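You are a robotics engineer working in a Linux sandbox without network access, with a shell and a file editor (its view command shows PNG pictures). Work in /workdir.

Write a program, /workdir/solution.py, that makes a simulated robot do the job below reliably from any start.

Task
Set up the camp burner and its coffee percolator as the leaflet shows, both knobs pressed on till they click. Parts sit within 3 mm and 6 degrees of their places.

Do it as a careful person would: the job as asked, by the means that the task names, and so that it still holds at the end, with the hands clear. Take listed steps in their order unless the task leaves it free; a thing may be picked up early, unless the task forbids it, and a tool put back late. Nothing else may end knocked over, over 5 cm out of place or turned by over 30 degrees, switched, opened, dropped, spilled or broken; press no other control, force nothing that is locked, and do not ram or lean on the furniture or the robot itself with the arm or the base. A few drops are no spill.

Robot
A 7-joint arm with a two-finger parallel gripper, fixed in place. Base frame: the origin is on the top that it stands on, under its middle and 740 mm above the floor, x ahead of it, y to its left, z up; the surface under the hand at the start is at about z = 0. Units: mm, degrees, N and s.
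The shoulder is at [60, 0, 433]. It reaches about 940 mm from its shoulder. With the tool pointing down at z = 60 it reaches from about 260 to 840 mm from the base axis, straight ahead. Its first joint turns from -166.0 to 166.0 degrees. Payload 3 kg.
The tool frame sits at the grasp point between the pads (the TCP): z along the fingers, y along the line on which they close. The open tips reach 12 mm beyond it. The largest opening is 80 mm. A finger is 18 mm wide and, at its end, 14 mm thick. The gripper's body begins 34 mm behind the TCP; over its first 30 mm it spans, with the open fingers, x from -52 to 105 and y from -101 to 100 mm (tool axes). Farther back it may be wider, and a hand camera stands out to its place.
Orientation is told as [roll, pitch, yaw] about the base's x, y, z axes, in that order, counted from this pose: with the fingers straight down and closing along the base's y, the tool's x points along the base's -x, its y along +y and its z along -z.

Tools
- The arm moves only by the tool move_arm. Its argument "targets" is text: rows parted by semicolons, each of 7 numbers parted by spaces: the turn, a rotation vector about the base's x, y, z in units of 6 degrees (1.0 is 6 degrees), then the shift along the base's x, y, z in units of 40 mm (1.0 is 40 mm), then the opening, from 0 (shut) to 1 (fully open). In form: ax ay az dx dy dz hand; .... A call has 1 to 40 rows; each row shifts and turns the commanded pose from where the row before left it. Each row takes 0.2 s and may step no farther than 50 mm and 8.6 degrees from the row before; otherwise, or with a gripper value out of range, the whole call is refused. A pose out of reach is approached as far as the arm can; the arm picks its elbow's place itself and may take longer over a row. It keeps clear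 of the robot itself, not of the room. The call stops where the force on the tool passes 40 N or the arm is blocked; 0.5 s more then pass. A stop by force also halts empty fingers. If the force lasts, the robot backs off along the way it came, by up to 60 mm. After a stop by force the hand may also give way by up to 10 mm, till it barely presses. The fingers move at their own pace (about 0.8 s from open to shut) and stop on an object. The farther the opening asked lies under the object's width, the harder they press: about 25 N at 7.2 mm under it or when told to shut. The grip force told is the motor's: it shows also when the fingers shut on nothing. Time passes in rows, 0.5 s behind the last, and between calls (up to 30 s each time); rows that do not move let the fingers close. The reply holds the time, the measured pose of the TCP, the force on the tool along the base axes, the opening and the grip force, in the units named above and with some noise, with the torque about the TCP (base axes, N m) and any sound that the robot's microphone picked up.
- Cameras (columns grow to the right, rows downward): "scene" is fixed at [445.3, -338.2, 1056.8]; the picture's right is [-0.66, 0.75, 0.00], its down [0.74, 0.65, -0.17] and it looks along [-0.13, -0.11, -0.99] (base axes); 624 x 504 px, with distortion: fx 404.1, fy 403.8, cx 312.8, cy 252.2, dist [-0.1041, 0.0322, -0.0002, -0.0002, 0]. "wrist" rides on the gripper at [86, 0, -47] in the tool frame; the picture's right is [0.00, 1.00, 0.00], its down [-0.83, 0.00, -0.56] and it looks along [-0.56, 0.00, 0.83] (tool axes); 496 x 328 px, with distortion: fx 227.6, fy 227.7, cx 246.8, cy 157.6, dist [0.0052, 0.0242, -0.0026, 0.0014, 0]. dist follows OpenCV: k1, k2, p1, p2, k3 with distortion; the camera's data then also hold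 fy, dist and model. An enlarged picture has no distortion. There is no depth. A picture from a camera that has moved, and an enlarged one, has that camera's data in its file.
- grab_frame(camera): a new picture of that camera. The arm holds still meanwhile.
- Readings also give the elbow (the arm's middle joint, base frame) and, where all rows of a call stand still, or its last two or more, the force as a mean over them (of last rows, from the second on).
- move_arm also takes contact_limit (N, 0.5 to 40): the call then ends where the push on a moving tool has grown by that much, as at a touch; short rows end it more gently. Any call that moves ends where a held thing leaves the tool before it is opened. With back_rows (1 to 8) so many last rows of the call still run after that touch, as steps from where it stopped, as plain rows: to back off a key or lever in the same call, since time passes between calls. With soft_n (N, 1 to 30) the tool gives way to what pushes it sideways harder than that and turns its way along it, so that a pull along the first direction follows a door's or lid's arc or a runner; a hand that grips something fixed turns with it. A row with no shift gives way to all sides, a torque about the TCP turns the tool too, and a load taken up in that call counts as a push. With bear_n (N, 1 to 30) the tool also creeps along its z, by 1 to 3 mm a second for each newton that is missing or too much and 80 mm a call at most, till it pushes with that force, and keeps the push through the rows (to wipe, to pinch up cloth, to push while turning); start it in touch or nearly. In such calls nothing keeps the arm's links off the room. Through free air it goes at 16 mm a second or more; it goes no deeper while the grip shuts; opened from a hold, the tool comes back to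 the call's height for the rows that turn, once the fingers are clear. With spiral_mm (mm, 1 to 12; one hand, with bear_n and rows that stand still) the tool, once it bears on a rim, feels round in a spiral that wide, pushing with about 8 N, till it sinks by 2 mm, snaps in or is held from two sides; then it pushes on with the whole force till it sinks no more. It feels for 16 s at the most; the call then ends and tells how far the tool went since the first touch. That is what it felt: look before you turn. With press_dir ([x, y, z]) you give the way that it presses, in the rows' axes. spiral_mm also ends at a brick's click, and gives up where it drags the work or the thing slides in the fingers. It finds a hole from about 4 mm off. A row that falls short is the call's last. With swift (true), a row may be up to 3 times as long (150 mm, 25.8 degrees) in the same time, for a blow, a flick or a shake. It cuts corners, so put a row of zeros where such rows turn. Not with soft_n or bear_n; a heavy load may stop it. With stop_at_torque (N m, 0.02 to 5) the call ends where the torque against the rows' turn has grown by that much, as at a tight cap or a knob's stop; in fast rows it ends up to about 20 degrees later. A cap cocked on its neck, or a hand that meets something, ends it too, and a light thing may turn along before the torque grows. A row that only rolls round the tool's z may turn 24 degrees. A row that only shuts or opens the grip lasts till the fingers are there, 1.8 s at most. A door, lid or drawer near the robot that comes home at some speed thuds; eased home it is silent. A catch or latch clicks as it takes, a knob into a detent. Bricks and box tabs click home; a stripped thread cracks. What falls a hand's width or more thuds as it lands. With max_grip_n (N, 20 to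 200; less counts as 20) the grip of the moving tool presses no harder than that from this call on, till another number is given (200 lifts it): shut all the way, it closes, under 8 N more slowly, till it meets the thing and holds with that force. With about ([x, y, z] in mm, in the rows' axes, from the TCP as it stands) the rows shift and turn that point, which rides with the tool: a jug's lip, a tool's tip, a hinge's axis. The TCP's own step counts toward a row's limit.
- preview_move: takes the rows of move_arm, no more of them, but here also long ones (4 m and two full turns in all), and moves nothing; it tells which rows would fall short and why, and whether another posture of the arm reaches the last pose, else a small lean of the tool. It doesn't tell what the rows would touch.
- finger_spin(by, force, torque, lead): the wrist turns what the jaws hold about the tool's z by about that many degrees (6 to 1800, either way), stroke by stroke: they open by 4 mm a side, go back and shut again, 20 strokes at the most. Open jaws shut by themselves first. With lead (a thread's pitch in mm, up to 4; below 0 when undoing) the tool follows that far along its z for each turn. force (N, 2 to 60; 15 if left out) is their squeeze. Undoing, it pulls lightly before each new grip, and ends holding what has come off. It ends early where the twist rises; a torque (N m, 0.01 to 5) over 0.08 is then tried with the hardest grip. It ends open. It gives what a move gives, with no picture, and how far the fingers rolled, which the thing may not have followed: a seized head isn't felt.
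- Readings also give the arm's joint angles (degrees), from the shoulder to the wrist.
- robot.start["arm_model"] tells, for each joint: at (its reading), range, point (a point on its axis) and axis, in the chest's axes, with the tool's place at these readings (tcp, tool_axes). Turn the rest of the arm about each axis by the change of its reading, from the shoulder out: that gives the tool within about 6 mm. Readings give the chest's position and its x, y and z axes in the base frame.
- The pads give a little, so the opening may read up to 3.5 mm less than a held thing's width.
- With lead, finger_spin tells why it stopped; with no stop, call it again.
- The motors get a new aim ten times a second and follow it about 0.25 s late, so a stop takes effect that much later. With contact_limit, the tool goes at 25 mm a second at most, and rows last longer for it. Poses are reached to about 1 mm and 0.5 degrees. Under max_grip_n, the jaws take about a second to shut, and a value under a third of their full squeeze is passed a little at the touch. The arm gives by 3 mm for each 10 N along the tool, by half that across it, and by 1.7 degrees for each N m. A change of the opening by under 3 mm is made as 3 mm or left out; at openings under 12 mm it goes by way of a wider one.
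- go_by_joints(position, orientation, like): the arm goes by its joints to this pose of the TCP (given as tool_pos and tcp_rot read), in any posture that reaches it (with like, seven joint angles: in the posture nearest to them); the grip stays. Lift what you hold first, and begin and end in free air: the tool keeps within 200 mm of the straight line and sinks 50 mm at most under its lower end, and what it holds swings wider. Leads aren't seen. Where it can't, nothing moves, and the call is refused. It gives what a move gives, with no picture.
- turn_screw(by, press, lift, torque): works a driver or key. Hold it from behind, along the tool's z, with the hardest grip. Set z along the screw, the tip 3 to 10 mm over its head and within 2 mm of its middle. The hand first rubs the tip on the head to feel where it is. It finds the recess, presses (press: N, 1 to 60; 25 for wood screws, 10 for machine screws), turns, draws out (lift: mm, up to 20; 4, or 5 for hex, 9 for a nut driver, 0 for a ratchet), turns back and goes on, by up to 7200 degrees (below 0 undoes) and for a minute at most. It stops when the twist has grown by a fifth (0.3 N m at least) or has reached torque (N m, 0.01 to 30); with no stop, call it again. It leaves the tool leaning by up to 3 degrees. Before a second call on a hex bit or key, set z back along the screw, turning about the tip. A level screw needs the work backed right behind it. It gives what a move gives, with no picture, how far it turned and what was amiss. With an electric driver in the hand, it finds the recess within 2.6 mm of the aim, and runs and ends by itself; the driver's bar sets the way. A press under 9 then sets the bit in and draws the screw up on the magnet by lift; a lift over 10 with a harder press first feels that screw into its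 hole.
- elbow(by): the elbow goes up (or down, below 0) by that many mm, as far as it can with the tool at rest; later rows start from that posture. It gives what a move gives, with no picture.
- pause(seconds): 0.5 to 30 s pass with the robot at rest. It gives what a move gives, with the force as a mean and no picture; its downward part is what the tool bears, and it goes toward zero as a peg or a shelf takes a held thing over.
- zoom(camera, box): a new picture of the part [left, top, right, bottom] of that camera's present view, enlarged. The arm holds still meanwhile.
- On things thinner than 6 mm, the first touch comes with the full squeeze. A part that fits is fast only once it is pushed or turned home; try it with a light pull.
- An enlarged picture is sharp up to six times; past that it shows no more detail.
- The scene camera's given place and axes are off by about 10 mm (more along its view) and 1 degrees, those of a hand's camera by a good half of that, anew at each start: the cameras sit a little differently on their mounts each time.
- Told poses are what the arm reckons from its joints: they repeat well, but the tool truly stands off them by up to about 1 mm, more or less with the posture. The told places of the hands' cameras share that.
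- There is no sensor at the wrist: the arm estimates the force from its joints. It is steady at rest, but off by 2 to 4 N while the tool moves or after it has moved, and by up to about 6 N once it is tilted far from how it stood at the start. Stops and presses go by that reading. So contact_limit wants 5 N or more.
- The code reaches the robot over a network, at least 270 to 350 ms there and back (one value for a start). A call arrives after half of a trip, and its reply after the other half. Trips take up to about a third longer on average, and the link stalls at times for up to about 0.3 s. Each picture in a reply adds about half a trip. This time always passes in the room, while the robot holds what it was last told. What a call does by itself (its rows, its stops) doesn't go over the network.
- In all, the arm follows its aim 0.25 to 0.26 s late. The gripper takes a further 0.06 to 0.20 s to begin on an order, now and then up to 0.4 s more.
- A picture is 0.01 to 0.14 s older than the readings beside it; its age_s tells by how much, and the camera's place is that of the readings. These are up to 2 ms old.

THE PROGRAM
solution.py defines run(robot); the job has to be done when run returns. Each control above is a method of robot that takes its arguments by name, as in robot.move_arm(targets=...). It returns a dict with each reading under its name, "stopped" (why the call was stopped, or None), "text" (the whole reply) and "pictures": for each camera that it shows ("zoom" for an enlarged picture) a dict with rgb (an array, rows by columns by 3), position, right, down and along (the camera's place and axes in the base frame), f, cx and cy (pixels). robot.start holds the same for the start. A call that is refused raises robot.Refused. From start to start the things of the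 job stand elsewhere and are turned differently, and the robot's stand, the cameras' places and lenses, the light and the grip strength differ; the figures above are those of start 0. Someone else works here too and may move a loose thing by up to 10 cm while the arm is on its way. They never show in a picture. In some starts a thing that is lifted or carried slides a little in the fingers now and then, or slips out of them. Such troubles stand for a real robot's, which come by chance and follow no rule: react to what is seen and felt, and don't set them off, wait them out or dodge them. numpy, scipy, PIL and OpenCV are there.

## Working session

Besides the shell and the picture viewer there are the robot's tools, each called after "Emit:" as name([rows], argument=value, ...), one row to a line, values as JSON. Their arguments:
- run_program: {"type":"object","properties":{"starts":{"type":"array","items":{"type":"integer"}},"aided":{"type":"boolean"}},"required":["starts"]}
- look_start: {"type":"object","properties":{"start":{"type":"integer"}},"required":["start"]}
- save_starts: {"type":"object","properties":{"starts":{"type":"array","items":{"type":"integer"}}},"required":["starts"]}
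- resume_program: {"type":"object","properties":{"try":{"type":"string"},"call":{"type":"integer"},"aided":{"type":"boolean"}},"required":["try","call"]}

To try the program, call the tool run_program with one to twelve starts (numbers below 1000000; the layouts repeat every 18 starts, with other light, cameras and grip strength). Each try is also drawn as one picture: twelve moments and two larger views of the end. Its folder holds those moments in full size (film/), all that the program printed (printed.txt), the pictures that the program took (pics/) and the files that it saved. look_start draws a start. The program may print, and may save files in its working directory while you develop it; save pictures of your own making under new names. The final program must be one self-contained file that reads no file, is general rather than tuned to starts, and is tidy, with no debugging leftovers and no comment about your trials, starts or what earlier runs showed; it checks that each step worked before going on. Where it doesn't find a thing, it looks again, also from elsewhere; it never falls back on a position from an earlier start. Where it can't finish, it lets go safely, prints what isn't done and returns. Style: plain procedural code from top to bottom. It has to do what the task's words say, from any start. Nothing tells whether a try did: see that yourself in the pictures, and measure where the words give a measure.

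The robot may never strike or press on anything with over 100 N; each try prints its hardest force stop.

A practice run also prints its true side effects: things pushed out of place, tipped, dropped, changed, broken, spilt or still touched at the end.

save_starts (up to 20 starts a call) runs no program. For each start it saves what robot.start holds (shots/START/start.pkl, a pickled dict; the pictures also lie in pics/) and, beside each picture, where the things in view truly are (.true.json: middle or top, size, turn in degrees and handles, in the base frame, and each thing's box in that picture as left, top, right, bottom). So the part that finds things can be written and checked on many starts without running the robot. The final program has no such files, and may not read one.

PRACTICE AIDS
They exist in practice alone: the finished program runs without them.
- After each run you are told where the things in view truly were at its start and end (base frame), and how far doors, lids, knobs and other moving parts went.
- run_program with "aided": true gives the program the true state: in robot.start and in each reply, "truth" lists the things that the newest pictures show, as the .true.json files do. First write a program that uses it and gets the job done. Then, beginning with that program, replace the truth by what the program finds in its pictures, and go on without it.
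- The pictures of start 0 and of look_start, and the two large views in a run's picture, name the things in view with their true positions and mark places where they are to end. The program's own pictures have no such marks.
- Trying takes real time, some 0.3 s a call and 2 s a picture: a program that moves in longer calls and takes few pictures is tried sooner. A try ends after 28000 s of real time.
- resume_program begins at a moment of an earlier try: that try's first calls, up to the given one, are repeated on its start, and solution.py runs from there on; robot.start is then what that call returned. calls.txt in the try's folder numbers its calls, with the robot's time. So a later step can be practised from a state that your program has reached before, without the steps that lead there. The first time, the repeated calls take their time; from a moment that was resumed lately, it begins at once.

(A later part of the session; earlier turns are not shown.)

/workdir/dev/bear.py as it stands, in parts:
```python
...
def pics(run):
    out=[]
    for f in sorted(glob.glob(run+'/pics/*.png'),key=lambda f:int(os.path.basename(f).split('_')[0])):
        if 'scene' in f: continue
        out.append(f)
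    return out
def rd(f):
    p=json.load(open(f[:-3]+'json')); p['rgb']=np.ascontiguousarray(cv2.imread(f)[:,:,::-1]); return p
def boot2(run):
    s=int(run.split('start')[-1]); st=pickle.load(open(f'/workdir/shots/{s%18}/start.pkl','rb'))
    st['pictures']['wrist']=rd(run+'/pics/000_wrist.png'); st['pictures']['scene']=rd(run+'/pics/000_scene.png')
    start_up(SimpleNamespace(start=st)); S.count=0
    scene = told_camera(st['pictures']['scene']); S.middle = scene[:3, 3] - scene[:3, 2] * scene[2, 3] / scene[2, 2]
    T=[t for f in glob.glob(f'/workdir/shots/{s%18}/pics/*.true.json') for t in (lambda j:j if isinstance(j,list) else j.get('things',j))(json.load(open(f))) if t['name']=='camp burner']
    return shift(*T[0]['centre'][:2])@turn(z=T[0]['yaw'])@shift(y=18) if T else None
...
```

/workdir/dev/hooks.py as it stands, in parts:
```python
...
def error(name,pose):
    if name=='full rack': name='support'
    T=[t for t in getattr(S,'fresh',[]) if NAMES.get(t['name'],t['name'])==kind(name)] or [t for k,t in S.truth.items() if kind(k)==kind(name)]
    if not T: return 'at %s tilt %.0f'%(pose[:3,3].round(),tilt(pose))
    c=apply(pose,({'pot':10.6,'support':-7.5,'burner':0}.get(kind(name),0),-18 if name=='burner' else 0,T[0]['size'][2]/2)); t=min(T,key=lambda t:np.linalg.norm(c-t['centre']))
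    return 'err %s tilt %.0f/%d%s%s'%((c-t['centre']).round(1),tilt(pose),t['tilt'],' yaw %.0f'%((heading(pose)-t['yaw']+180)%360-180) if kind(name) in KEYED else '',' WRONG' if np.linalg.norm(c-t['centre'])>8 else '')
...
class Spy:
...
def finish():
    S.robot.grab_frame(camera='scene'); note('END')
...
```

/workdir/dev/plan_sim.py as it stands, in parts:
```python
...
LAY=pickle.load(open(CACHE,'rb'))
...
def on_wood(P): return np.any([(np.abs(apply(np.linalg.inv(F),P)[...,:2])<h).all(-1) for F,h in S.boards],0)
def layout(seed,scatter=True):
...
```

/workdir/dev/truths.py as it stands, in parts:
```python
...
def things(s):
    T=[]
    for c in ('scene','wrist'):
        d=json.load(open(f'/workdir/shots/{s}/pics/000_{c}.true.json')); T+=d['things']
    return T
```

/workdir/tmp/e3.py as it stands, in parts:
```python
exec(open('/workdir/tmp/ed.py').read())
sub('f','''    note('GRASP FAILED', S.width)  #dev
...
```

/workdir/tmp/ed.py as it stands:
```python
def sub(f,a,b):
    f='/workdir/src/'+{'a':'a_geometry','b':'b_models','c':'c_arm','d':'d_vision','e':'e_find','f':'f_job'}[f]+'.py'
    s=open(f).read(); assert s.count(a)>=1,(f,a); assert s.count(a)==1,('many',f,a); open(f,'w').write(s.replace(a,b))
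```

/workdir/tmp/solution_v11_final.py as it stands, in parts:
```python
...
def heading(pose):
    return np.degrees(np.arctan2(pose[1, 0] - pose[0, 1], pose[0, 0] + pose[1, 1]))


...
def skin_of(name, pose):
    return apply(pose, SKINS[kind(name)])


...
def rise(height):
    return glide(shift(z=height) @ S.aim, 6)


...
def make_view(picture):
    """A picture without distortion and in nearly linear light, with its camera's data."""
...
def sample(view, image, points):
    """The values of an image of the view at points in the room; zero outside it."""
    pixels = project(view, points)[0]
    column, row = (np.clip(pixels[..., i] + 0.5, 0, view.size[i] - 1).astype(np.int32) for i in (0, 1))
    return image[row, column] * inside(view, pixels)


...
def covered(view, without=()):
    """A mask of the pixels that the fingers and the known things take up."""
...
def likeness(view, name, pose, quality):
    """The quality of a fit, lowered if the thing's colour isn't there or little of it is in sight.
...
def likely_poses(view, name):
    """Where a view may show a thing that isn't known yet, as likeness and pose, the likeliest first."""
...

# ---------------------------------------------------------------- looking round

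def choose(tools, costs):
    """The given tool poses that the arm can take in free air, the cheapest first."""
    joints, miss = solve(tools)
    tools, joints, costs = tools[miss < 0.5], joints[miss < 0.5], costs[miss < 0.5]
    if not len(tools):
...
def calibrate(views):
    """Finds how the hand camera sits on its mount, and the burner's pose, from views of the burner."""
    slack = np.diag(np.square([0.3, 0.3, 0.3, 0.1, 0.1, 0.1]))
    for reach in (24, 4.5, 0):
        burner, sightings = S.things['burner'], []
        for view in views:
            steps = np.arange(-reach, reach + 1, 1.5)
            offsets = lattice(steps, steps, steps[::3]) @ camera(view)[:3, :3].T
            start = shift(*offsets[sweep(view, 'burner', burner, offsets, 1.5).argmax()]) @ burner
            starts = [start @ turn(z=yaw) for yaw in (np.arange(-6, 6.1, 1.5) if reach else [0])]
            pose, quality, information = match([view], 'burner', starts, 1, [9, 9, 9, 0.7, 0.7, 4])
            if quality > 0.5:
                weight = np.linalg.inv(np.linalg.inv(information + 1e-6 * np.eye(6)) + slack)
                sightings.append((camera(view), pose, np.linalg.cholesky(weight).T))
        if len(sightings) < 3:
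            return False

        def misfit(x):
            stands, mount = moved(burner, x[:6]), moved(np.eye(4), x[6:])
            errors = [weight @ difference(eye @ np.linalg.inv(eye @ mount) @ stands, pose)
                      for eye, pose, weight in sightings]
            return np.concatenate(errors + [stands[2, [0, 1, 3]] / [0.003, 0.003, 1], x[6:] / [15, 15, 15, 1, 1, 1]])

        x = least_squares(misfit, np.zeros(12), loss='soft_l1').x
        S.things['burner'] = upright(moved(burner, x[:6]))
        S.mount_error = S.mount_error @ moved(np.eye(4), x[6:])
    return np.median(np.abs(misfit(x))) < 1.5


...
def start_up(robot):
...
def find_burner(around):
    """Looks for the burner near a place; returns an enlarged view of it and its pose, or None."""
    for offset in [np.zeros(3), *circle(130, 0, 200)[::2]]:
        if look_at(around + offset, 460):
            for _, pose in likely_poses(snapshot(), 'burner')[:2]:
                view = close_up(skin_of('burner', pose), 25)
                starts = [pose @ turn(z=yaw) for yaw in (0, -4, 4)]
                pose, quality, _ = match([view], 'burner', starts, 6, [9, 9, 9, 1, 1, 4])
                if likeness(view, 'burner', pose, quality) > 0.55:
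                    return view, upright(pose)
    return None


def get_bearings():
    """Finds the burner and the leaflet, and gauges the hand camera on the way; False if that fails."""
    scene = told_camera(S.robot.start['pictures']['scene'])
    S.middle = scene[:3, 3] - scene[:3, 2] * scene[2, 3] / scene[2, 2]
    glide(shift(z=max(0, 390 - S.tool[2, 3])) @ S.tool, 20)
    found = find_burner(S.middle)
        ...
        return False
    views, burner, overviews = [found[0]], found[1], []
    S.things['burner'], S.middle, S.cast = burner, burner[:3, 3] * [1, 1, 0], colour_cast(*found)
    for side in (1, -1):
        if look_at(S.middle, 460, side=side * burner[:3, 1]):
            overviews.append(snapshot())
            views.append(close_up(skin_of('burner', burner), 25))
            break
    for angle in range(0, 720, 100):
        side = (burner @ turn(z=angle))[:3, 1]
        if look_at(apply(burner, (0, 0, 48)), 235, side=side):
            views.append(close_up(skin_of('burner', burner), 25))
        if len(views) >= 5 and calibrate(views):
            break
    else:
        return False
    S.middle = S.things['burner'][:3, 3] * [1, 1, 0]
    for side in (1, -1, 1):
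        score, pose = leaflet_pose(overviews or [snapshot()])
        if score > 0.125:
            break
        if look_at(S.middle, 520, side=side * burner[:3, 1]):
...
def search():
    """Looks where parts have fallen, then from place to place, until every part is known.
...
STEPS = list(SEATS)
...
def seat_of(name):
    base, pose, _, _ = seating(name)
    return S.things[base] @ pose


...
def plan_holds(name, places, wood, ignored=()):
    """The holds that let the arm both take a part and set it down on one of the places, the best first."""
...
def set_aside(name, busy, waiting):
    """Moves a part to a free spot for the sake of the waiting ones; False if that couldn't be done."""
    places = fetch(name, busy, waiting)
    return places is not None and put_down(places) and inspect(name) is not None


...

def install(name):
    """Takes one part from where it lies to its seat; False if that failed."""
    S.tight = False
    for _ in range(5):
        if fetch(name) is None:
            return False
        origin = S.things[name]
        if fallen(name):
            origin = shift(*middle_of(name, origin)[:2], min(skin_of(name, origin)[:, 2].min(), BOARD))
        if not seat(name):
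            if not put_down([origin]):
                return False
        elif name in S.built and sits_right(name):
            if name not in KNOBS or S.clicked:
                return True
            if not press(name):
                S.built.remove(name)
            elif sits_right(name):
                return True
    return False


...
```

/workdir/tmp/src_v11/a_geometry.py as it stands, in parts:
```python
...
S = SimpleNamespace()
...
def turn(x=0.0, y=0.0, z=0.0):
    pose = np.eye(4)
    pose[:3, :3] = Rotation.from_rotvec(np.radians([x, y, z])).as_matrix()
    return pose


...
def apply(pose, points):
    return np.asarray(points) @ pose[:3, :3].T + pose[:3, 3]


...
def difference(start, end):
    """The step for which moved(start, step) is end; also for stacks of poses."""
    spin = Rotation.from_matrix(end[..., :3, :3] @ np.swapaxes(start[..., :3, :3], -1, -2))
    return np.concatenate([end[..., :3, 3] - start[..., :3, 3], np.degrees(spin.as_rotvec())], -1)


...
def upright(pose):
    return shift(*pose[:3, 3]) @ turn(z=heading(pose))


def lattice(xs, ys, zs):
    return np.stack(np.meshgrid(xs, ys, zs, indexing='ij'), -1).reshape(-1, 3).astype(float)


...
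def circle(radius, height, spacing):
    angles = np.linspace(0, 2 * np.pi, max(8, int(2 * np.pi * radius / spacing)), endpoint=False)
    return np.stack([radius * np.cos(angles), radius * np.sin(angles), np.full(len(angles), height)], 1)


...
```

View /workdir/tmp/b_192.png

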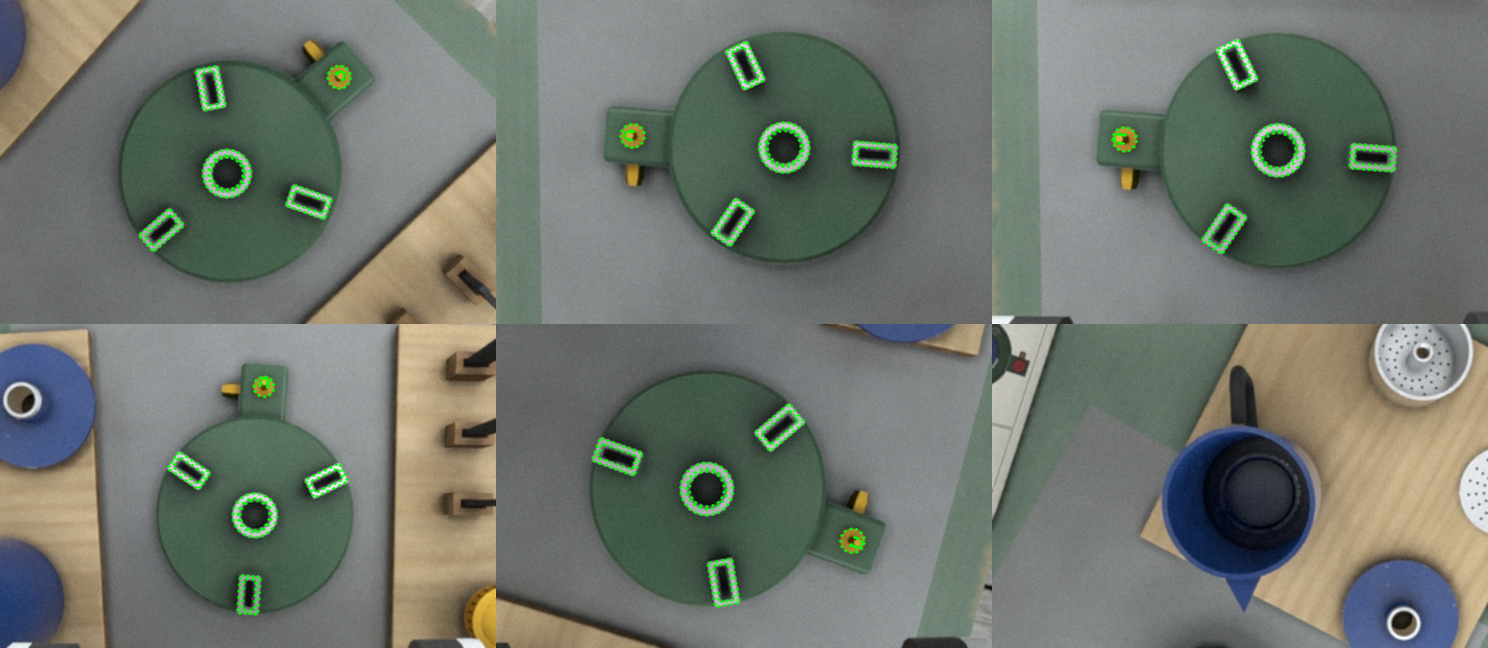

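```bash
cd /workdir && cat > dev/bear2.py <<'EOF'
"""replay find_burner + calibrate on final runs"""
src=open('/workdir/dev/bear.py').read().split("if __name__")[0]; exec(src)
import time
VERB=os.environ.get('V')
def note(*a):
    if VERB: print('   ',*a)
_match=match
def match(views,name,starts,reach,*a,**k):
    r=_match(views,name,starts,reach,*a,**k)
    if VERB and views[0].f>300: print('      m %.2f'%r[1],difference(B,r[0]).round(1))
    return r
for run in sys.argv[1:]:
    run='/workdir/runs/'+os.path.basename(run); B=boot2(run); F=pics(run)[1:]; t0=time.time()
    def look_at(*a,**k): return True
    def snapshot():
        while 'zoom' in F[0]: F.pop(0)
        return make_view(rd(F.pop(0)))
    def close_up(*a):
        while 'zoom' not in F[0]: F.pop(0)
        return make_view(rd(F.pop(0)))
    def glide(*a): pass
    def leaflet_pose(v): return 1,np.eye(4)
    n=len(F); ok=get_bearings()
    print(os.path.basename(run),ok,n-len(F),difference(B,S.things['burner'])[[0,1,5]].round(1),difference(np.eye(4),S.mount_error).round(1),'%.0fs'%(time.time()-t0),flush=True)
EOF
V=1 python3 dev/bear2.py 074_start188 > tmp/o1 2>&1 & V=1 python3 dev/bear2.py 074_start192 > tmp/o2 2>&1; wait; cat tmp/o1 tmp/o2; grep -n "def upright" -A6 src/a_geometry.py
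```

```text
      m 0.54 [ 3.4 -1.5  2.6  0.2  0.1 -1.5]
    burner 0.54 0.54
      m 0.20 [-51.6  -5.2  -1.9   0.1  -0.  -34.1]
    burner 0.20 0.20
      m 0.75 [   4.6   -1.1   11.9   -0.    -0.1 -122.2]
    burner 0.75 0.75
    cast [0.96 1.   1.04]
      m 0.94 [   5.5   -0.9   13.3    0.2   -0.  -119.4]
      m 0.80 [   4.1   -2.8   14.     0.1   -0.  -119.5]
      m 0.81 [   3.1   -2.7   14.     0.1   -0.  -119.4]
      m 0.82 [   3.4    2.7   13.8   -0.     0.  -119.5]
      m 0.82 [  -4.1    2.7   13.9   -0.     0.  -119.4]
      m 0.94 [   0.1    0.5    0.6    0.1    0.  -119.9]
      m 0.80 [  -0.     0.4    0.2    0.     0.  -119.9]
      m 0.81 [  -0.2    0.4    0.1   -0.     0.  -119.9]
      m 0.81 [  -0.5    0.4   -0.1   -0.1   -0.  -119.9]
      m 0.82 [  -0.1    0.6   -0.1    0.1   -0.  -119.8]
      m 0.94 [   0.1    0.5    0.6    0.     0.  -119.9]
      m 0.80 [  -0.1    0.4    0.1    0.     0.  -119.9]
      m 0.80 [  -0.2    0.4    0.    -0.     0.  -119.9]
      m 0.81 [  -0.5    0.4   -0.2   -0.1   -0.  -119.9]
      m 0.82 [  -0.1    0.6   -0.2    0.1   -0.  -119.8]
    mount [ 1.7  -3.15 14.05  0.29 -0.14  0.46] misfit 0.7
    leaflet 1.00
074_start188 True 10 [  -0.2    0.4 -119.9] [ 1.7 -3.2 14.   0.3 -0.1  0.5] 9s
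      m 0.86 [ 2.3 -5.5  5.7 -0.2  0.1  0.6]
    burner 0.86 0.86
    cast [0.98 1.01 1.01]
      m 0.86 [ 2.3 -5.4  6.  -0.1  0.1  0.6]
      m 0.86 [-0.2  1.9  4.5  0.1 -0.1  0.6]
      m 0.86 [-0.6  1.1  4.5  0.2 -0.1  0.5]
      m 0.87 [ 0.8 -2.5  4.9  0.   0.   0.5]
      m 0.86 [ 2.9 -0.8  5.3 -0.2 -0.   0.3]
      m 0.86 [ 1.2 -0.6  1.  -0.  -0.   4.7]
      m 0.86 [ 1.3 -0.3 -0.3  0.  -0.   4.7]
      m 0.86 [ 1.  -0.  -0.3  0.1 -0.   4.7]
      m 0.86 [ 1.4 -0.5 -0.2  0.  -0.1  4.7]
      m 0.86 [ 0.5 -0.4  0.4 -0.  -0.   4.5]
      m 0.86 [ 1.1 -0.4  1.  -0.  -0.   5.3]
      m 0.86 [ 1.1 -0.3 -0.3  0.  -0.   5.3]
      m 0.86 [ 0.9 -0.  -0.4  0.  -0.   5.3]
      m 0.86 [ 1.4 -0.5 -0.2  0.  -0.   5.3]
      m 0.86 [ 0.5 -0.4  0.3 -0.  -0.1  5.1]
    mount [ 2.09  1.06  4.95 -0.19 -0.29 -5.1 ] misfit 1.5
    leaflet 1.00
074_start192 True 7 [ 1.  -0.3  5.6] [ 2.1  1.1  5.  -0.2 -0.3 -5.1] 8s
72:def upright(pose):
73-    return shift(*pose[:3, 3]) @ turn(z=heading(pose))
74-
75-
76-def lattice(xs, ys, zs):
77-    return np.stack(np.meshgrid(xs, ys, zs, indexing='ij'), -1).reshape(-1, 3).astype(float)
78-
```

```bash
cd /workdir && grep -n "def circle" -A5 src/a_geometry.py && python3 - <<'EOF'
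exec(open('/workdir/tmp/ed.py').read())
sub('e','''    """Looks for the burner near a place; returns an enlarged view of it and its pose, or None."""
    for offset in [np.zeros(3), *circle(130, 0, 200)[::2]]:
        if look_at(around + offset, 460):
            for _, pose in likely_poses(snapshot(), 'burner')[:2]:
                view = close_up(skin_of('burner', pose), 25)
                starts = [pose @ turn(z=yaw) for yaw in (0, -4, 4)]
                pose, quality, _ = match([view], 'burner', starts, 6, [9, 9, 9, 1, 1, 4])
                note('burner %.2f %.2f' % (quality, likeness(view, 'burner', pose, quality)))  #dev
                if likeness(view, 'burner', pose, quality) > 0.55:
                    return view, upright(pose)
''','''    """Looks for the burner near a place; returns an enlarged view of it and its pose, or None.

    Only the valve tells its three sides apart, so every place where that may be has to be in sight.
    """
    for offset in [np.zeros(3), *circle(130, 0, 200)[::2]]:
        if look_at(around + offset, 460):
            for _, pose in likely_poses(snapshot(), 'burner')[:2]:
                rim = apply(pose, circle(98, 26, 20))
                view = close_up(rim, 12)
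                fits = [match([view], 'burner', [pose @ turn(z=side + yaw) for yaw in (0, -3, 3)], 9,
                              [9, 9, 9, 1, 1, 4], pitch=1.5, depth=24) for side in (0, 120, 240)]
                pose, quality, _ = max(fits, key=lambda result: result[1])
                note('burner', *('%.2f' % q for _, q, _ in fits), '%.2f' % likeness(view, 'burner', pose, quality), sample(view, ~covered(view, S.things), rim).all())  #dev
                whole = sample(view, ~covered(view, S.things), rim).all()
                if whole and likeness(view, 'burner', pose, quality) > 0.55:
                    return view, upright(pose)
''')
sub('e','''    for angle in range(0, 720, 100):
        side = (burner @ turn(z=angle))[:3, 1]
        if look_at(apply(burner, (0, 0, 48)), 235, side=side):
            views.append(close_up(skin_of('burner', burner), 25))
        if len(views) >= 5 and calibrate(views):
''','''    for angle, aside in zip(range(0, 900, 100), (0, 75, -75, 0, 75, -75, 0, 75, -75)):
        if look_at(apply(burner, (aside, 0, 48)), 235, side=(burner @ turn(z=angle))[:3, 1]):
            views.append(close_up(skin_of('burner', burner), 25))
        if len(views) >= 7 and calibrate(views):
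''')
sub('e','''x[6:] / [15, 15, 15, 1, 1, 1]])''','''x[6:] / MOUNT_PLAY])''')
sub('e','''# ---------------------------------------------------------------- looking round
''','''# ---------------------------------------------------------------- looking round

# How far the hand camera may sit off on its mount: mm along, then degrees about its axes.
MOUNT_PLAY = [15, 15, 15, 1, 1, 0.6]

''')
sub('e','''        if len(sightings) < 3:''','''        if len(sightings) < 5:''')
EOF
cat > tmp/c1.py <<'EOF'
src=open('/workdir/dev/plan_sim.py').read().split("if __name__")[0]; exec(src)
def swing(pose,posture): S.tool=S.aim=pose; S.joints=posture; return True
for seed in range(*map(int,sys.argv[1:4])):
    layout(seed,False); t0=time.time(); out=''
    for n in STEPS[:6]: S.things[n]=seat_of(n); S.built.append(n)
    steps=np.arange(-90,91,2)
    def best(n):
        x,y,_=S.things[n][:3,3]; w=lattice(steps+x,steps+y,[8]); o=plan_holds(n,[seat_of(n)],w[on_wood(w)])
        return '%.1f%s'%(o[0].cost,o[0].key[:1]) if o else 'none'
    S.things['pot']=seat_of('pot'); S.built.append('pot')
    for n in STEPS[7:]:
        d=np.linalg.norm((S.things[n][:3,3]-S.middle)[:2])
        out+=' | %s d%.0f r%.0f %s'%(n[-6:],d,np.linalg.norm(S.things[n][:2,3]-S.base[:2]),best(n) if d<235 else '')
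        S.things[n]=seat_of(n); S.built.append(n)
    print('L%d'%(LAY[seed][0]%18),out,flush=True)
EOF
python3 tmp/c1.py 0 13 2 > tmp/o1 2>&1 & python3 tmp/c1.py 1 13 2 > tmp/o2 2>&1; wait; cat tmp/o1 tmp/o2; grep -c "go_by_joints" runs/06[4-9]_start*/calls.txt runs/074*/calls.txt | grep -v ":0"
```

```text
86:def circle(radius, height, spacing):
87-    angles = np.linspace(0, 2 * np.pi, max(8, int(2 * np.pi * radius / spacing)), endpoint=False)
88-    return np.stack([radius * np.cos(angles), radius * np.sin(angles), np.full(len(angles), height)], 1)
89-
90-
91-def loop(corners):
L1  | p stem d173 r307 2.2(10,) | basket d332 r777  |  plate d360 r823  | lid d179 r646 3.6(10,) | d knob d299 r237 
L2  | p stem d177 r266 2.9(20,) | basket d335 r764  |  plate d364 r802  | lid d229 r659 3.4(0,) | d knob d214 r229 3.8(20,)
L4  | p stem d200 r587 1.8(0,) | basket d316 r168  |  plate d406 r243  | lid d187 r336 3.4(0,) | d knob d322 r735 
L6  | p stem d267 r169  | basket d349 r770  |  plate d400 r835  | lid d189 r621 3.5(10,) | d knob d112 r329 5.0(-10,)
L10  | p stem d153 r650 1.8(0,) | basket d334 r226  |  plate d372 r325  | lid d208 r410 3.3(0,) | d knob d269 r764 
L15  | p stem d278 r694  | basket d327 r178  |  plate d373 r289  | lid d205 r377 3.3(0,) | d knob d161 r580 3.5(20,)
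L17  | p stem d162 r341 2.0(10,) | basket d326 r795  |  plate d338 r834  | lid d195 r696 3.5(10,) | d knob d275 r229 
L0  | p stem d222 r670 1.8(0,) | basket d329 r188  |  plate d381 r272  | lid d198 r358 3.3(0,) | d knob d330 r786 
L3  | p stem d151 r639 1.8(0,) | basket d333 r206  |  plate d331 r299  | lid d234 r403 3.3(0,) | d knob d215 r700 2.9(10,)
L5  | p stem d255 r751  | basket d407 r235  |  plate d335 r367  | lid d219 r421 3.3(0,) | d knob d180 r668 3.6(20,)
L7  | p stem d143 r582 1.8(0,) | basket d317 r206  |  plate d384 r328  | lid d191 r367 3.3(0,) | d knob d386 r839 
L13  | p stem d174 r289 2.6(20,) | basket d316 r765  |  plate d357 r820  | lid d190 r652 3.5(10,) | d knob d235 r242 
L16  | p stem d339 r809  | basket d332 r186  |  plate d362 r285  | lid d192 r386 3.3(0,) | d knob d152 r627 4.3(20,)
runs/065_start132/calls.txt:4
runs/066_start148/calls.txt:7
runs/068_start168/calls.txt:11
runs/074_start186/calls.txt:14
runs/074_start187/calls.txt:2
runs/074_start192/calls.txt:17
```

```bash
cd /workdir && python3 - <<'EOF'
exec(open('/workdir/tmp/ed.py').read())
sub('f','''def install(name):
    """Takes one part from where it lies to its seat; False if that failed."""
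    S.tight = False
''','''def clear_round_burner():
    """Moves aside the parts that the pot on the burner would hem in; False if one stays in the hand."""
    for name in STEPS[STEPS.index('pot') + 1:]:
        if name in S.things and np.linalg.norm((skin_of(name, S.things[name]) - S.middle)[:, :2], axis=1).min() < 112:
            if not set_aside(name, [], [name]) and S.held:
                return False
    return True


def install(name):
    """Takes one part from where it lies to its seat; False if that failed."""
    S.tight = False
    if name == 'pot' and not clear_round_burner():
        return False
''')
EOF
cat dev/job10.py | head -30; sed -n '/^def error/,/^def finish/p' dev/hooks.py; cat build.py
```

```text
@guarded
def run(robot):
    robot=Spy(robot); start_up(robot); get_bearings(); search()
    S.tabletop = Delaunay([pose[:2, 3] for name, pose in S.things.items() if name not in ('stand', 'robot')]+ list(apply(S.things['leaflet'], [(-200, 0, 0), (200, 0, 0)])[:, :2]))
    def aim(a,r):
        d=S.things['burner'][:3,:3].T@turn(z=a)[:3,:3]@unit(S.middle-S.base)*r; SEATS['pot']=('burner',shift(d[0],d[1],78),10,0)
    aim(0,2.8)
    if not all(install(n) for n in ('support 1','support 2','support 3','pot','lid')): return
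    for a,r in ((0,0),(110,2.3)):
        aim(a,r); note('AIM',a,r); note('CENTRED',centre_pot())
    rise(60); finish()
def error(name,pose):
    if name=='full rack': name='support'
    T=[t for t in getattr(S,'fresh',[]) if NAMES.get(t['name'],t['name'])==kind(name)] or [t for k,t in S.truth.items() if kind(k)==kind(name)]
    if not T: return 'at %s tilt %.0f'%(pose[:3,3].round(),tilt(pose))
    c=apply(pose,({'pot':10.6,'support':-7.5,'burner':0}.get(kind(name),0),-18 if name=='burner' else 0,T[0]['size'][2]/2)); t=min(T,key=lambda t:np.linalg.norm(c-t['centre']))
    return 'err %s tilt %.0f/%d%s%s'%((c-t['centre']).round(1),tilt(pose),t['tilt'],' yaw %.0f'%((heading(pose)-t['yaw']+180)%360-180) if kind(name) in KEYED else '',' WRONG' if np.linalg.norm(c-t['centre'])>8 else '')
SKIP=('robot','records','states','logfile','t0')
def state(): return pickle.dumps({k:v for k,v in vars(S).items() if k not in SKIP})
class Spy:
    def __init__(s,robot):
        s.r=robot; s.start=robot.start; s.Refused=robot.Refused; learn(robot.start.get('truth')); S.logfile=open('log.txt','w')
    def __getattr__(s,name):
        def call(**k):
            S.states[S.calls]=state()
            r=getattr(s.r,name)(**k); S.now=r.get('time',S.now); S.calls+=1
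            if r.get('pictures'):
                S.count+=1; learn(r.get('truth'))
                S.records.append(dict(number=S.count,camera=k.get('camera'),truth=r.get('truth'),width=S.width,held=S.held,grip=S.grip,things=dict(S.things),built=list(S.built),mount=S.mount,mount_error=S.mount_error,tool=S.tool))
            if 'tool_pos' in r:
                text=r['text'].split(']]')[-1].replace('\n',' ').strip()
                text=text.replace('the force on the tool changed by as much as was asked; the commanded pose now lies on the','touch').replace('stopped in row','row')
                text=__import__('re').sub(r'stops so far: \d+, the hardest at \d+ N ?','',text).strip()
                if text and not r.get('pictures'): note('  <',name,r['tool_pos'],r['ft_force'],r['gripper_width'],text[:text.find('touch')+5] if 'touch' in text else text[:300])
            return r
        return call
def save(): pickle.dump(dict(records=S.records,states=S.states,truth=S.truth,things=S.things,mount_error=S.mount_error),open('log.pkl','wb'))
def finish():
#!/usr/bin/env python3
"""build.py final | build.py [dev files...]"""
import sys,glob,re
src=''.join(open(f).read() for f in sorted(glob.glob('/workdir/src/*.py')))
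if sys.argv[1:]==['final']:
    src=''.join(l for l in src.splitlines(True) if not l.rstrip().endswith('#dev'))
else:
    src+='\n'+''.join(open('/workdir/dev/'+f).read()+'\n' for f in ['hooks.py']+sys.argv[1:])
open('/workdir/solution.py','w').write(src); compile(src,'solution.py','exec'); print(len(src.splitlines()),'lines')
```

```bash
cd /workdir && cat > dev/job11.py <<'EOF'
@guarded
def run(robot):
    robot=Spy(robot); start_up(robot); note('BEARINGS',get_bearings(),error('burner',S.things['burner']),'%.2f'%heading(S.things['burner'])); search()
    S.tabletop = Delaunay([pose[:2, 3] for name, pose in S.things.items() if name not in ('stand', 'robot')]+ list(apply(S.things['leaflet'], [(-200, 0, 0), (200, 0, 0)])[:, :2]))
    note('CLEAR',clear_round_burner())
    rise(60); finish()
EOF
./build.py job11.py
```

```text
2134 lines
```

Emit:
run_program(starts=[186,188,189,192], aided=true)

```text
start 186: the program ran to its end; ended at 187 s after 69 calls; force stops 0; side effects: none; picture: runs/075_start186/film.png
truly, at the start (base frame, mm): camp burner middle [454.0, -203.0, 24.0], turned 0.0 degrees; burner head middle [223.0, -310.0, 23.0], turned 0.0 degrees; burner cap middle [156.0, -205.0, 16.0], turned -4.0 degrees; pot support middle [300.0, -320.0, 35.0], turned 0.0 degrees; pot support middle [300.0, -270.0, 35.0], turned 0.0 degrees; pot support middle [300.0, -220.0, 35.0], turned 0.0 degrees; coffee pot middle [666.0, -134.0, 68.0], turned 28.0 degrees; pump stem middle [220.0, -59.0, 64.0], turned -84.0 degrees; coffee basket middle [801.0, -204.0, 27.0], turned -2.0 degrees; spreader plate middle [824.0, -335.0, 14.0], turned -78.0 degrees; pot lid middle [602.0, -303.0, 19.0], turned -88.0 degrees; gas knob middle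 [369.0, -352.0, 12.0], turned 105.0 degrees; lid knob middle [342.0, -169.0, 21.0], turned -106.0 degrees; percolator leaflet middle [381.0, 90.0, 133.0], turned 5.0 degrees; coffee pot board middle [709.0, -206.0, 4.0], turned -2.0 degrees; burner board middle [243.0, -220.0, 12.0], turned 0.0 degrees
truly, at the end (base frame, mm): camp burner middle [454.0, -203.0, 24.0], turned 0.0 degrees; burner head middle [223.0, -310.0, 23.0], turned 0.0 degrees; burner cap middle [156.0, -205.0, 16.0], turned -4.0 degrees; pot support middle [300.0, -320.0, 35.0], turned 0.0 degrees; pot support middle [300.0, -270.0, 35.0], turned 0.0 degrees; pot support middle [300.0, -220.0, 35.0], turned 0.0 degrees; coffee pot middle [666.0, -134.0, 68.0], turned 28.0 degrees; pump stem middle [220.0, -59.0, 64.0], turned -84.0 degrees; pot lid middle [602.0, -303.0, 19.0], turned -88.0 degrees; gas knob middle [369.0, -352.0, 12.0], turned 105.0 degrees; lid knob middle [446.0, -349.0, 13.0], turned 7.0 degrees; coffee pot board middle [709.0, -206.0, 4.0], turned -2.0 degrees; burner board middle [243.0, -220.0, 12.0], turned 0.0 degrees

start 188: the program ran to its end; ended at 142 s after 46 calls; force stops 0; side effects: none; picture: runs/075_start188/film.png
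truly, at the start (base frame, mm): camp burner middle [145.0, -485.0, 24.0], turned 90.0 degrees; burner head middle [290.0, -583.0, 13.0], turned -171.0 degrees; burner cap middle [24.0, -798.0, 13.0], turned -47.0 degrees; pot support middle [275.0, -651.0, 35.0], turned 87.0 degrees; pot support middle [225.0, -649.0, 35.0], turned 87.0 degrees; pot support middle [175.0, -646.0, 35.0], turned 87.0 degrees; coffee pot middle [86.0, -325.0, 68.0], turned 156.0 degrees; pump stem middle [162.0, -707.0, 68.0], turned -160.0 degrees; coffee basket middle [177.0, -156.0, 27.0], turned 89.0 degrees; spreader plate middle [299.0, -139.0, 14.0], turned -3.0 degrees; pot lid middle [287.0, -315.0, 19.0], turned 117.0 degrees; gas knob middle [100.0, -806.0, 16.0], turned 17.0 degrees; lid knob middle [188.0, -807.0, 21.0], turned 25.0 degrees; coffee pot board middle [181.0, -248.0, 4.0], turned 89.0 degrees
truly, at the end (base frame, mm): camp burner middle [145.0, -485.0, 24.0], turned 90.0 degrees; burner head middle [290.0, -583.0, 13.0], turned -171.0 degrees; burner cap middle [24.0, -798.0, 13.0], turned -47.0 degrees; pot support middle [275.0, -651.0, 35.0], turned 87.0 degrees; pot support middle [225.0, -649.0, 35.0], turned 87.0 degrees; pot support middle [175.0, -646.0, 35.0], turned 87.0 degrees; coffee pot middle [86.0, -325.0, 68.0], turned 156.0 degrees; pump stem middle [162.0, -707.0, 68.0], turned -160.0 degrees; coffee basket middle [177.0, -156.0, 27.0], turned 89.0 degrees; spreader plate middle [299.0, -139.0, 14.0], turned -3.0 degrees; pot lid middle [287.0, -315.0, 19.0], turned 117.0 degrees; gas knob middle [100.0, -806.0, 16.0], turned 17.0 degrees; lid knob middle [188.0, -807.0, 21.0], turned 25.0 degrees; burner board middle [172.0, -704.0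, 12.0], turned 87.0 degrees; percolator leaflet middle [-149.0, -585.0, 133.0], turned 89.0 degrees

start 189: the program ran to its end; ended at 252 s after 89 calls; force stops 0; side effects: none; picture: runs/075_start189/film.png
truly, at the start (base frame, mm): camp burner middle [199.0, -480.0, 24.0], turned 88.0 degrees; burner head middle [123.0, -719.0, 21.0], turned 3.0 degrees; burner cap middle [75.0, -800.0, 13.0], turned -27.0 degrees; pot support middle [320.0, -650.0, 35.0], turned 90.0 degrees; pot support middle [270.0, -650.0, 35.0], turned 90.0 degrees; pot support middle [220.0, -650.0, 35.0], turned 90.0 degrees; coffee pot middle [150.0, -293.0, 68.0], turned 120.0 degrees; pump stem middle [94.0, -633.0, 68.0], turned -150.0 degrees; coffee basket middle [215.0, -156.0, 27.0], turned 90.0 degrees; spreader plate middle [311.0, -143.0, 14.0], turned -101.0 degrees; pot lid middle [341.0, -315.0, 19.0], turned 141.0 degrees; gas knob middle [266.0, -799.0, 16.0], turned 69.0 degrees; lid knob middle [221.0, -595.0, 21.0], turned -24.0 degrees; coffee pot board middle [220.0, -248.0, 4.0], turned 90.0 degrees
truly, at the end (base frame, mm): camp burner middle [199.0, -480.0, 24.0], turned 88.0 degrees; burner head middle [123.0, -719.0, 21.0], turned 3.0 degrees; burner cap middle [75.0, -800.0, 13.0], turned -27.0 degrees; pot support middle [320.0, -650.0, 35.0], turned 90.0 degrees; pot support middle [270.0, -650.0, 35.0], turned 90.0 degrees; pot support middle [220.0, -650.0, 35.0], turned 90.0 degrees; coffee pot middle [150.0, -293.0, 68.0], turned 120.0 degrees; pump stem middle [94.0, -633.0, 68.0], turned -150.0 degrees; coffee basket middle [215.0, -156.0, 27.0], turned 90.0 degrees; spreader plate middle [311.0, -143.0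, 14.0], turned -101.0 degrees; pot lid middle [341.0, -315.0, 19.0], turned 141.0 degrees; gas knob middle [266.0, -799.0, 16.0], turned 69.0 degrees; lid knob middle [326.0, -417.0, 13.0], turned -55.0 degrees; coffee pot board middle [220.0, -248.0, 4.0], turned 90.0 degrees; burner board middle [220.0, -707.0, 12.0], turned 90.0 degrees

start 192: the program ran to its end; ended at 136 s after 45 calls; force stops 0; side effects: none; picture: runs/075_start192/film.png
truly, at the start (base frame, mm): camp burner middle [162.0, -493.0, 24.0], turned -50.0 degrees; burner head middle [109.0, -308.0, 21.0], turned 135.0 degrees; burner cap middle [-131.0, -339.0, 16.0], turned -62.0 degrees; pot support middle [-16.0, -438.0, 35.0], turned -47.0 degrees; pot support middle [21.0, -404.0, 35.0], turned -47.0 degrees; pot support middle [57.0, -370.0, 35.0], turned -47.0 degrees; coffee pot middle [364.0, -576.0, 68.0], turned -13.0 degrees; pump stem middle [56.0, -243.0, 68.0], turned 16.0 degrees; coffee basket middle [420.0, -717.0, 27.0], turned -43.0 degrees; spreader plate middle [303.0, -758.0, 14.0], turned 12.0 degrees; pot lid middle [231.0, -653.0, 19.0], turned -142.0 degrees; gas knob middle [-72.0, -305.0, 16.0], turned 172.0 degrees; lid knob middle [6.0, -191.0, 21.0], turned -35.0 degrees; burner board middle [18.0, -328.0, 12.0], turned -47.0 degrees; yellow cloth middle [-185.0, -203.0, 19.0], its own corners [[-194.0, -200.0, 1.0], [-119.0, -259.0, 6.0], [-112.0, -245.0, 23.0], [-290.0, -203.0, 1.0]], 29% lying open
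truly, at the end (base frame, mm): camp burner middle [162.0, -493.0, 24.0], turned -50.0 degrees; burner head middle [109.0, -308.0, 21.0], turned 135.0 degrees; burner cap middle [-131.0, -339.0, 16.0], turned -62.0 degrees; pot support middle [-16.0, -438.0, 35.0], turned -47.0 degrees; pot support middle [21.0, -404.0, 35.0], turned -47.0 degrees; pot support middle [57.0, -370.0, 35.0], turned -47.0 degrees; coffee pot middle [364.0, -576.0, 68.0], turned -13.0 degrees; pump stem middle [56.0, -243.0, 68.0], turned 16.0 degrees; coffee basket middle [420.0, -717.0, 27.0], turned -43.0 degrees; spreader plate middle [303.0, -758.0, 14.0], turned 12.0 degrees; pot lid middle [231.0, -653.0, 19.0], turned -142.0 degrees; gas knob middle [-72.0, -305.0, 16.0], turned 172.0 degrees; lid knob middle [6.0, -191.0, 21.0], turned -35.0 degrees; burner board middle [18.0, -328.0, 12.0], turned -47.0 degrees
```

```bash
cd /workdir && ./build.py final; for s in 186 188 189 192; do echo == $s; grep -h "burner 0\|mount\|BEARINGS\|leaflet\|seen\|hold\|put down\|CLEAR\|JOINTS\|None" runs/075_start$s/log.txt | grep -v WRONG | cut -c1-150; done
```

```text
2025 lines
== 186
   6.2   14 c5 p2 burner 0.89 0.82 0.83 0.89 True
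  50.2   53 c24 p9 mount [-2.45 -3.28 -2.9   0.17 -0.22 -0.06] misfit 0.7
  50.2   65 c24 p9 leaflet 0.20
  50.2   65 c24 p9 BEARINGS True err [-0.7 -0.5 -0. ] tilt 0/0 yaw -0 -0.19
  67.0   99 c28 p11   seen pot 0.90 err [-0.2 -0.5 -0.3] tilt 0/0 yaw -0
  67.0  106 c29 p12   seen lid 0.89 err [-0.3 -0.3 -0.2] tilt 0/0
  67.0  120 c30 p13   seen lid knob 0.72 err [-0.5  0.2  0. ] tilt 0/0
  67.0  126 c31 p14   seen basket 0.94 err [-0.  -0.9 -0.4] tilt 0/0
  67.0  129 c32 p15   seen spreader plate 0.85 err [-0.4 -0.8 -0.2] tilt 0/0
 112.8  165 c40 p21   seen full rack 0.61 err [-0.1 -0.3  0.2] tilt 0/0 yaw -0
 112.8  168 c41 p22   seen gas knob 0.92 err [-0.3 -0.7  0.4] tilt 21/21
 112.8  170 c42 p23   seen burner head 0.91 err [-0.3 -0.7 -1.6] tilt 0/0
 112.8  177 c43 p24   seen pump stem 0.73 err [ 0.3 -0.2 -0.4] tilt 12/12
 112.8  181 c44 p25   seen burner cap 0.94 err [-0.2 -0.  -0.3] tilt 0/0
 137.6  189 c48 p27 hold lid knob cost 2.5 (0, 0, 1) of 13 
 158.1  202 c57 p28 put down lid knob [ 447. -349.    0.] 0.8333333592303878 lean 0 low 0
 180.9  223 c67 p30 CLEAR True
== 188
   6.5   14 c5 p2 burner 0.78 0.91 0.82 0.91 True
  57.5   57 c24 p9 mount [ 1.9  -3.61 13.21  0.27 -0.21  0.76] misfit 2.1
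  57.5   68 c24 p9 leaflet 0.19
  57.5   68 c24 p9 BEARINGS True err [-0.4  0.8  0.6] tilt 0/0 yaw -0 89.79
  74.3  106 c28 p11   seen pot 0.86 err [-0.   1.1  0.5] tilt 0/0 yaw -0
  74.3  114 c29 p12   seen lid 0.85 err [-0.2  0.4 -0.2] tilt 0/0
  74.3  135 c31 p14   seen basket 0.93 err [-0.3  1.   0.4] tilt 0/0
  74.3  140 c32 p15   seen spreader plate 0.85 err [-0.1  0.5  0. ] tilt 0/0
 120.2  173 c39 p20   seen full rack 0.79 err [0.5 1.7 0.1] tilt 0/0 yaw -0
 120.2  175 c40 p21   seen gas knob 0.94 err [-0.6  1.4 -0.3] tilt 0/0
 120.2  177 c41 p22   seen lid knob 0.84 err [-0.4  0.6 -0.1] tilt 0/0
 120.2  180 c42 p23   seen burner head 0.93 err [0.1 1.1 0.2] tilt 0/0
 120.2  185 c43 p24   seen pump stem 0.95 err [-0.1  1.2 -0.1] tilt 0/0
 120.2  188 c44 p25   seen burner cap 0.96 err [-1.1  1.7  0. ] tilt 22/22
 120.2  188 c44 p25 CLEAR True
== 189
   6.7   14 c5 p2 burner 0.87 0.79 0.80 0.87 True
  52.8   54 c24 p9 mount [ 2.12 -4.78 -7.6  -0.31 -0.77 -0.01] misfit 0.8
  52.8   65 c24 p9 leaflet 0.19
  52.8   65 c24 p9 BEARINGS True err [-0.8 -0.7  0.5] tilt 0/0 yaw -0 87.72
  70.0  106 c28 p11   seen pot 0.83 err [-0.  -1.7 -0.4] tilt 0/0 yaw -0
  70.0  115 c29 p12   seen lid 0.86 err [ 0.4 -1.5  0.1] tilt 0/0
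  70.0  132 c30 p13   seen full rack 0.61 err [-1.1 -1.   0. ] tilt 0/0 yaw 1
  70.0  135 c31 p14   seen lid knob 0.74 err [-0.6 -0.9  1.1] tilt 1/0
  70.0  141 c32 p15   seen basket 0.94 err [ 0.8 -0.8 -0.2] tilt 0/0
  70.0  145 c33 p16   seen spreader plate 0.87 err [ 0.8 -1.2 -0.1] tilt 0/0
  70.0  152 c34 p17   seen pump stem 0.71 err [-1.1 -1.1  0. ] tilt 0/0
 119.5  164 c40 p21   seen gas knob 0.87 err [-0.2 -1.4 -0. ] tilt 0/0
 119.5  166 c41 p22   seen burner head 0.89 err [-0.5 -0.5  0.1] tilt 0/0
 119.5  169 c42 p23   seen burner cap 0.96 err [-0.5 -0.5  0.4] tilt 21/21
 128.7  180 c46 p25 hold lid knob cost 2.5 (0, 0, 6) of 12 
 200.5  242 c68 p33 hold lid knob cost 2.7 (0, 0, 1) of 11 
 226.7  258 c77 p34 put down lid knob [ 325. -416.    0.] 0.8333337341554341 lean 0 low 0
 246.0  277 c87 p36 CLEAR True
== 192
   7.6   15 c5 p2 burner 0.86 0.79 0.79 0.86 True
  53.3   56 c24 p9 mount [ 1.69  1.19  4.81 -0.32 -0.19  0.31] misfit 4.5
  53.3   67 c24 p9 leaflet 0.17
  53.3   67 c24 p9 BEARINGS True err [ 2.  -0.5 -0. ] tilt 0/0 yaw 0 -49.82
  69.5  104 c28 p11   seen pot 0.83 err [ 1.5  0.7 -0.6] tilt 0/0 yaw 1
  69.5  112 c29 p12   seen lid 0.88 err [ 2.3 -0.4 -0.6] tilt 0/0
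  69.5  131 c30 p13   seen burner head 0.74 err [ 0.  -2.2 -0.3] tilt 0/0
  69.5  135 c31 p14   seen basket 0.92 err [ 3.6  0.6 -0.4] tilt 0/0
  69.5  138 c32 p15   seen spreader plate 0.86 err [ 3.7 -0.2 -0.7] tilt 0/0
 114.4  171 c39 p20   seen full rack 0.72 err [ 1.7 -0.8  0. ] tilt 0/0 yaw 0
 114.4  173 c40 p21   seen gas knob 0.88 err [ 1.4 -2.1 -0.3] tilt 0/0
 114.4  175 c41 p22   seen lid knob 0.72 err [ 0.6 -0.9 -0.1] tilt 0/0
 114.4  182 c42 p23   seen pump stem 0.85 err [ 0.5 -0.6 -0.2] tilt 0/0
 114.4  185 c43 p24   seen burner cap 0.98 err [ 2.  -2.4 -0.1] tilt 0/0
 114.4  185 c43 p24 CLEAR True
```

```bash
cd /workdir && sed -i "s/print('      m %.2f'%r\[1\],difference(B,r\[0\]).round(1))/print('      m %.2f'%r[1],difference(B,r[0]).round(1),camera(views[0])[:3,3].round(),round(heading(camera(views[0]))),round(views[0].f))/" dev/bear2.py; V=1 python3 dev/bear2.py 075_start188 2>&1 | tail -10 > tmp/o1 & V=1 python3 dev/bear2.py 075_start192 2>&1 | tail -24 > tmp/o2; wait; cat tmp/o1 tmp/o2; grep -h "mount" runs/06[4-7]_start*/log.txt | cut -c20-100 | awk '{print $NF}' | tr '\n' ' '; grep -h "age_s" runs/075_start192/pics/0[0-3]*_zoom.json | cut -c1-250 | head -8
```

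```text
      m 0.91 [-0.6  0.7  0.8 -0.1 -0.1 -0.2] [ 248. -443.  447.] 173 647
      m 0.89 [-0.4  1.5  0.2  0.  -0.  -0.3] [ 130. -491.  447.] -20 717
      m 0.92 [-0.4  1.2  0.5  0.  -0.  -0.2] [ 130. -536.  278.] -180 446
      m 0.92 [-0.3  0.9  0.6  0.  -0.  -0.1] [ 136. -412.  283.] 71 367
      m 0.93 [ 0.   0.3  1.  -0.   0.1 -0.2] [ 134. -556.  283.] -123 441
      m 0.90 [-0.6  0.1  0.5 -0.  -0.  -0.3] [ 128. -487.  283.] 146 379
      m 0.91 [ 0.4  0.8  0.4  0.  -0.  -0.1] [ 134. -414.  283.] -10 382
    mount [ 1.9  -3.61 13.21  0.27 -0.21  0.76] misfit 2.1
    leaflet 1.00
075_start188 True 9 [-0.4  0.8 -0.2] [ 1.9 -3.6 13.2  0.3 -0.2  0.8] 11s
      m 0.86 [ 2.3 -5.4  6.  -0.1  0.1  0.6] [ 152. -503.  460.] -144 642
      m 0.86 [-0.1  1.8  4.5  0.1 -0.1  0.5] [ 177. -486.  460.] 73 724
      m 0.86 [-0.6  1.1  4.5  0.2 -0.1  0.5] [ 177. -486.  288.] 48 440
      m 0.87 [ 0.2 -3.2  5.1  0.   0.1  0.6] [ 226. -544.  289.] 163 369
      m 0.89 [ 3.3 -0.3  5.7 -0.2 -0.   0.3] [ 130. -430.  288.] -150 441
      m 0.86 [ 1.8  2.3  5.1  0.1 -0.1  0.4] [ 179. -486.  289.] -133 385
      m 0.87 [-1.2 -1.1  5.4  0.1 -0.1  0.5] [ 226. -544.  289.] 108 428
      m 0.86 [ 2.1 -2.   1.2 -0.  -0.   0.3] [ 150. -501.  455.] 156 642
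      m 0.86 [ 2.6 -0.4 -0.2  0.  -0.1  0.3] [ 179. -486.  455.] 7 724
      m 0.86 [ 1.9 -0.2 -0.3  0.1 -0.1  0.2] [ 179. -486.  283.] 12 440
      m 0.87 [ 1.8 -0.4 -0.1  0.1 -0.1  0.3] [ 226. -542.  284.] 99 369
      m 0.90 [ 0.4  0.1  0.4 -0.1  0.   0.1] [ 128. -430.  284.] -168 441
      m 0.86 [ 1.9 -0.5  0.4  0.1  0.   0.1] [ 180. -488.  284.] -106 385
      m 0.87 [ 1.8 -0.7  0.   0.  -0.2  0.3] [ 228. -542.  284.] 62 428
      m 0.87 [ 2.1 -1.9  1.2  0.  -0.   0.2] [ 150. -501.  455.] 156 642
      m 0.85 [ 2.7 -0.5 -0.3  0.  -0.1  0.3] [ 179. -485.  455.] 8 724
      m 0.86 [ 1.8 -0.1 -0.3  0.  -0.1  0.2] [ 179. -486.  283.] 13 440
      m 0.87 [ 1.8 -0.4 -0.1  0.1 -0.1  0.3] [ 226. -542.  284.] 100 369
      m 0.90 [ 0.3  0.1  0.4 -0.   0.   0. ] [ 128. -430.  284.] -167 441
      m 0.86 [ 2.  -0.5  0.4  0.   0.   0.1] [ 180. -488.  284.] -103 385
      m 0.87 [ 1.9 -0.6 -0.   0.  -0.2  0.2] [ 228. -542.  284.] 61 428
    mount [ 1.69  1.19  4.81 -0.32 -0.19  0.31] misfit 4.5
    leaflet 1.00
075_start192 True 9 [ 1.9 -0.5  0.2] [ 1.7  1.2  4.8 -0.3 -0.2  0.3] 11s
0.3 0.2 0.4 0.5 0.3 0.5 0.7 0.6 0.9 0.4 0.4 0.4 0.3 0.2 1.0 0.2 0.7 0.5 0.6 0.6 0.4 0.8 0.3 0.6 0.9 0.4 0.4 0.7 0.6 0.3 1.0 0.6 0.2 0.3 0.9 {"position": [151.9, -502.6, 460.0], "right": [-1.0, 0.0031, 0.0013], "down": [0.0031, 1.0, 0.004], "along": [-0.0013, 0.004, -1.0], "f": 642.0, "cx": 287.1, "cy": 139.4, "age_s": 0.033}
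{"position": [177.0, -485.7, 460.0], "right": [0.7057, 0.7085, 0.0006], "down": [0.7085, -0.7057, 0.0025], "along": [0.0022, -0.0013, -1.0], "f": 723.7, "cx": 282.5, "cy": 160.3, "age_s": 0.037}
{"position": [177.2, -486.0, 288.1], "right": [0.7084, 0.7058, 0.0001], "down": [0.7058, -0.7084, 0.0055], "along": [0.004, -0.0038, -1.0], "f": 440.0, "cx": 280.4, "cy": 160.9, "age_s": 0.047}
{"position": [226.4, -543.9, 288.6], "right": [-0.7061, 0.7081, 0.0007], "down": [0.7081, 0.7061, 0.0029], "along": [0.0015, 0.0025, -1.0], "f": 369.1, "cx": 146.1, "cy": 180.8, "age_s": 0.049}
{"position": [129.7, -429.5, 288.5], "right": [-0.4954, -0.8686, -0.0016], "down": [-0.8686, 0.4953, 0.0058], "along": [-0.0043, 0.0043, -1.0], "f": 441.2, "cx": 173.9, "cy": 280.6, "age_s": 0.037}
{"position": [178.8, -486.2, 288.7], "right": [0.9656, -0.26, -0.0047], "down": [-0.26, -0.9656, 0.0028], "along": [-0.0053, -0.0015, -1.0], "f": 384.9, "cx": 251.5, "cy": 140.7, "age_s": 0.037}
{"position": [226.1, -543.7, 288.7], "right": [0.2601, 0.9655, 0.0019], "down": [0.9655, -0.2601, 0.0064], "along": [0.0067, 0.0002, -1.0], "f": 427.8, "cx": 205.8, "cy": 266.8, "age_s": 0.042}
{"position": [348.7, -634.9, 420.0], "right": [-0.2598, 0.9657, -0.0027], "down": [0.9657, 0.2598, 0.0002], "along": [0.0009, -0.0026, -1.0], "f": 567.6, "cx": 142.9, "cy": 110.9, "age_s": 0.031}
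```

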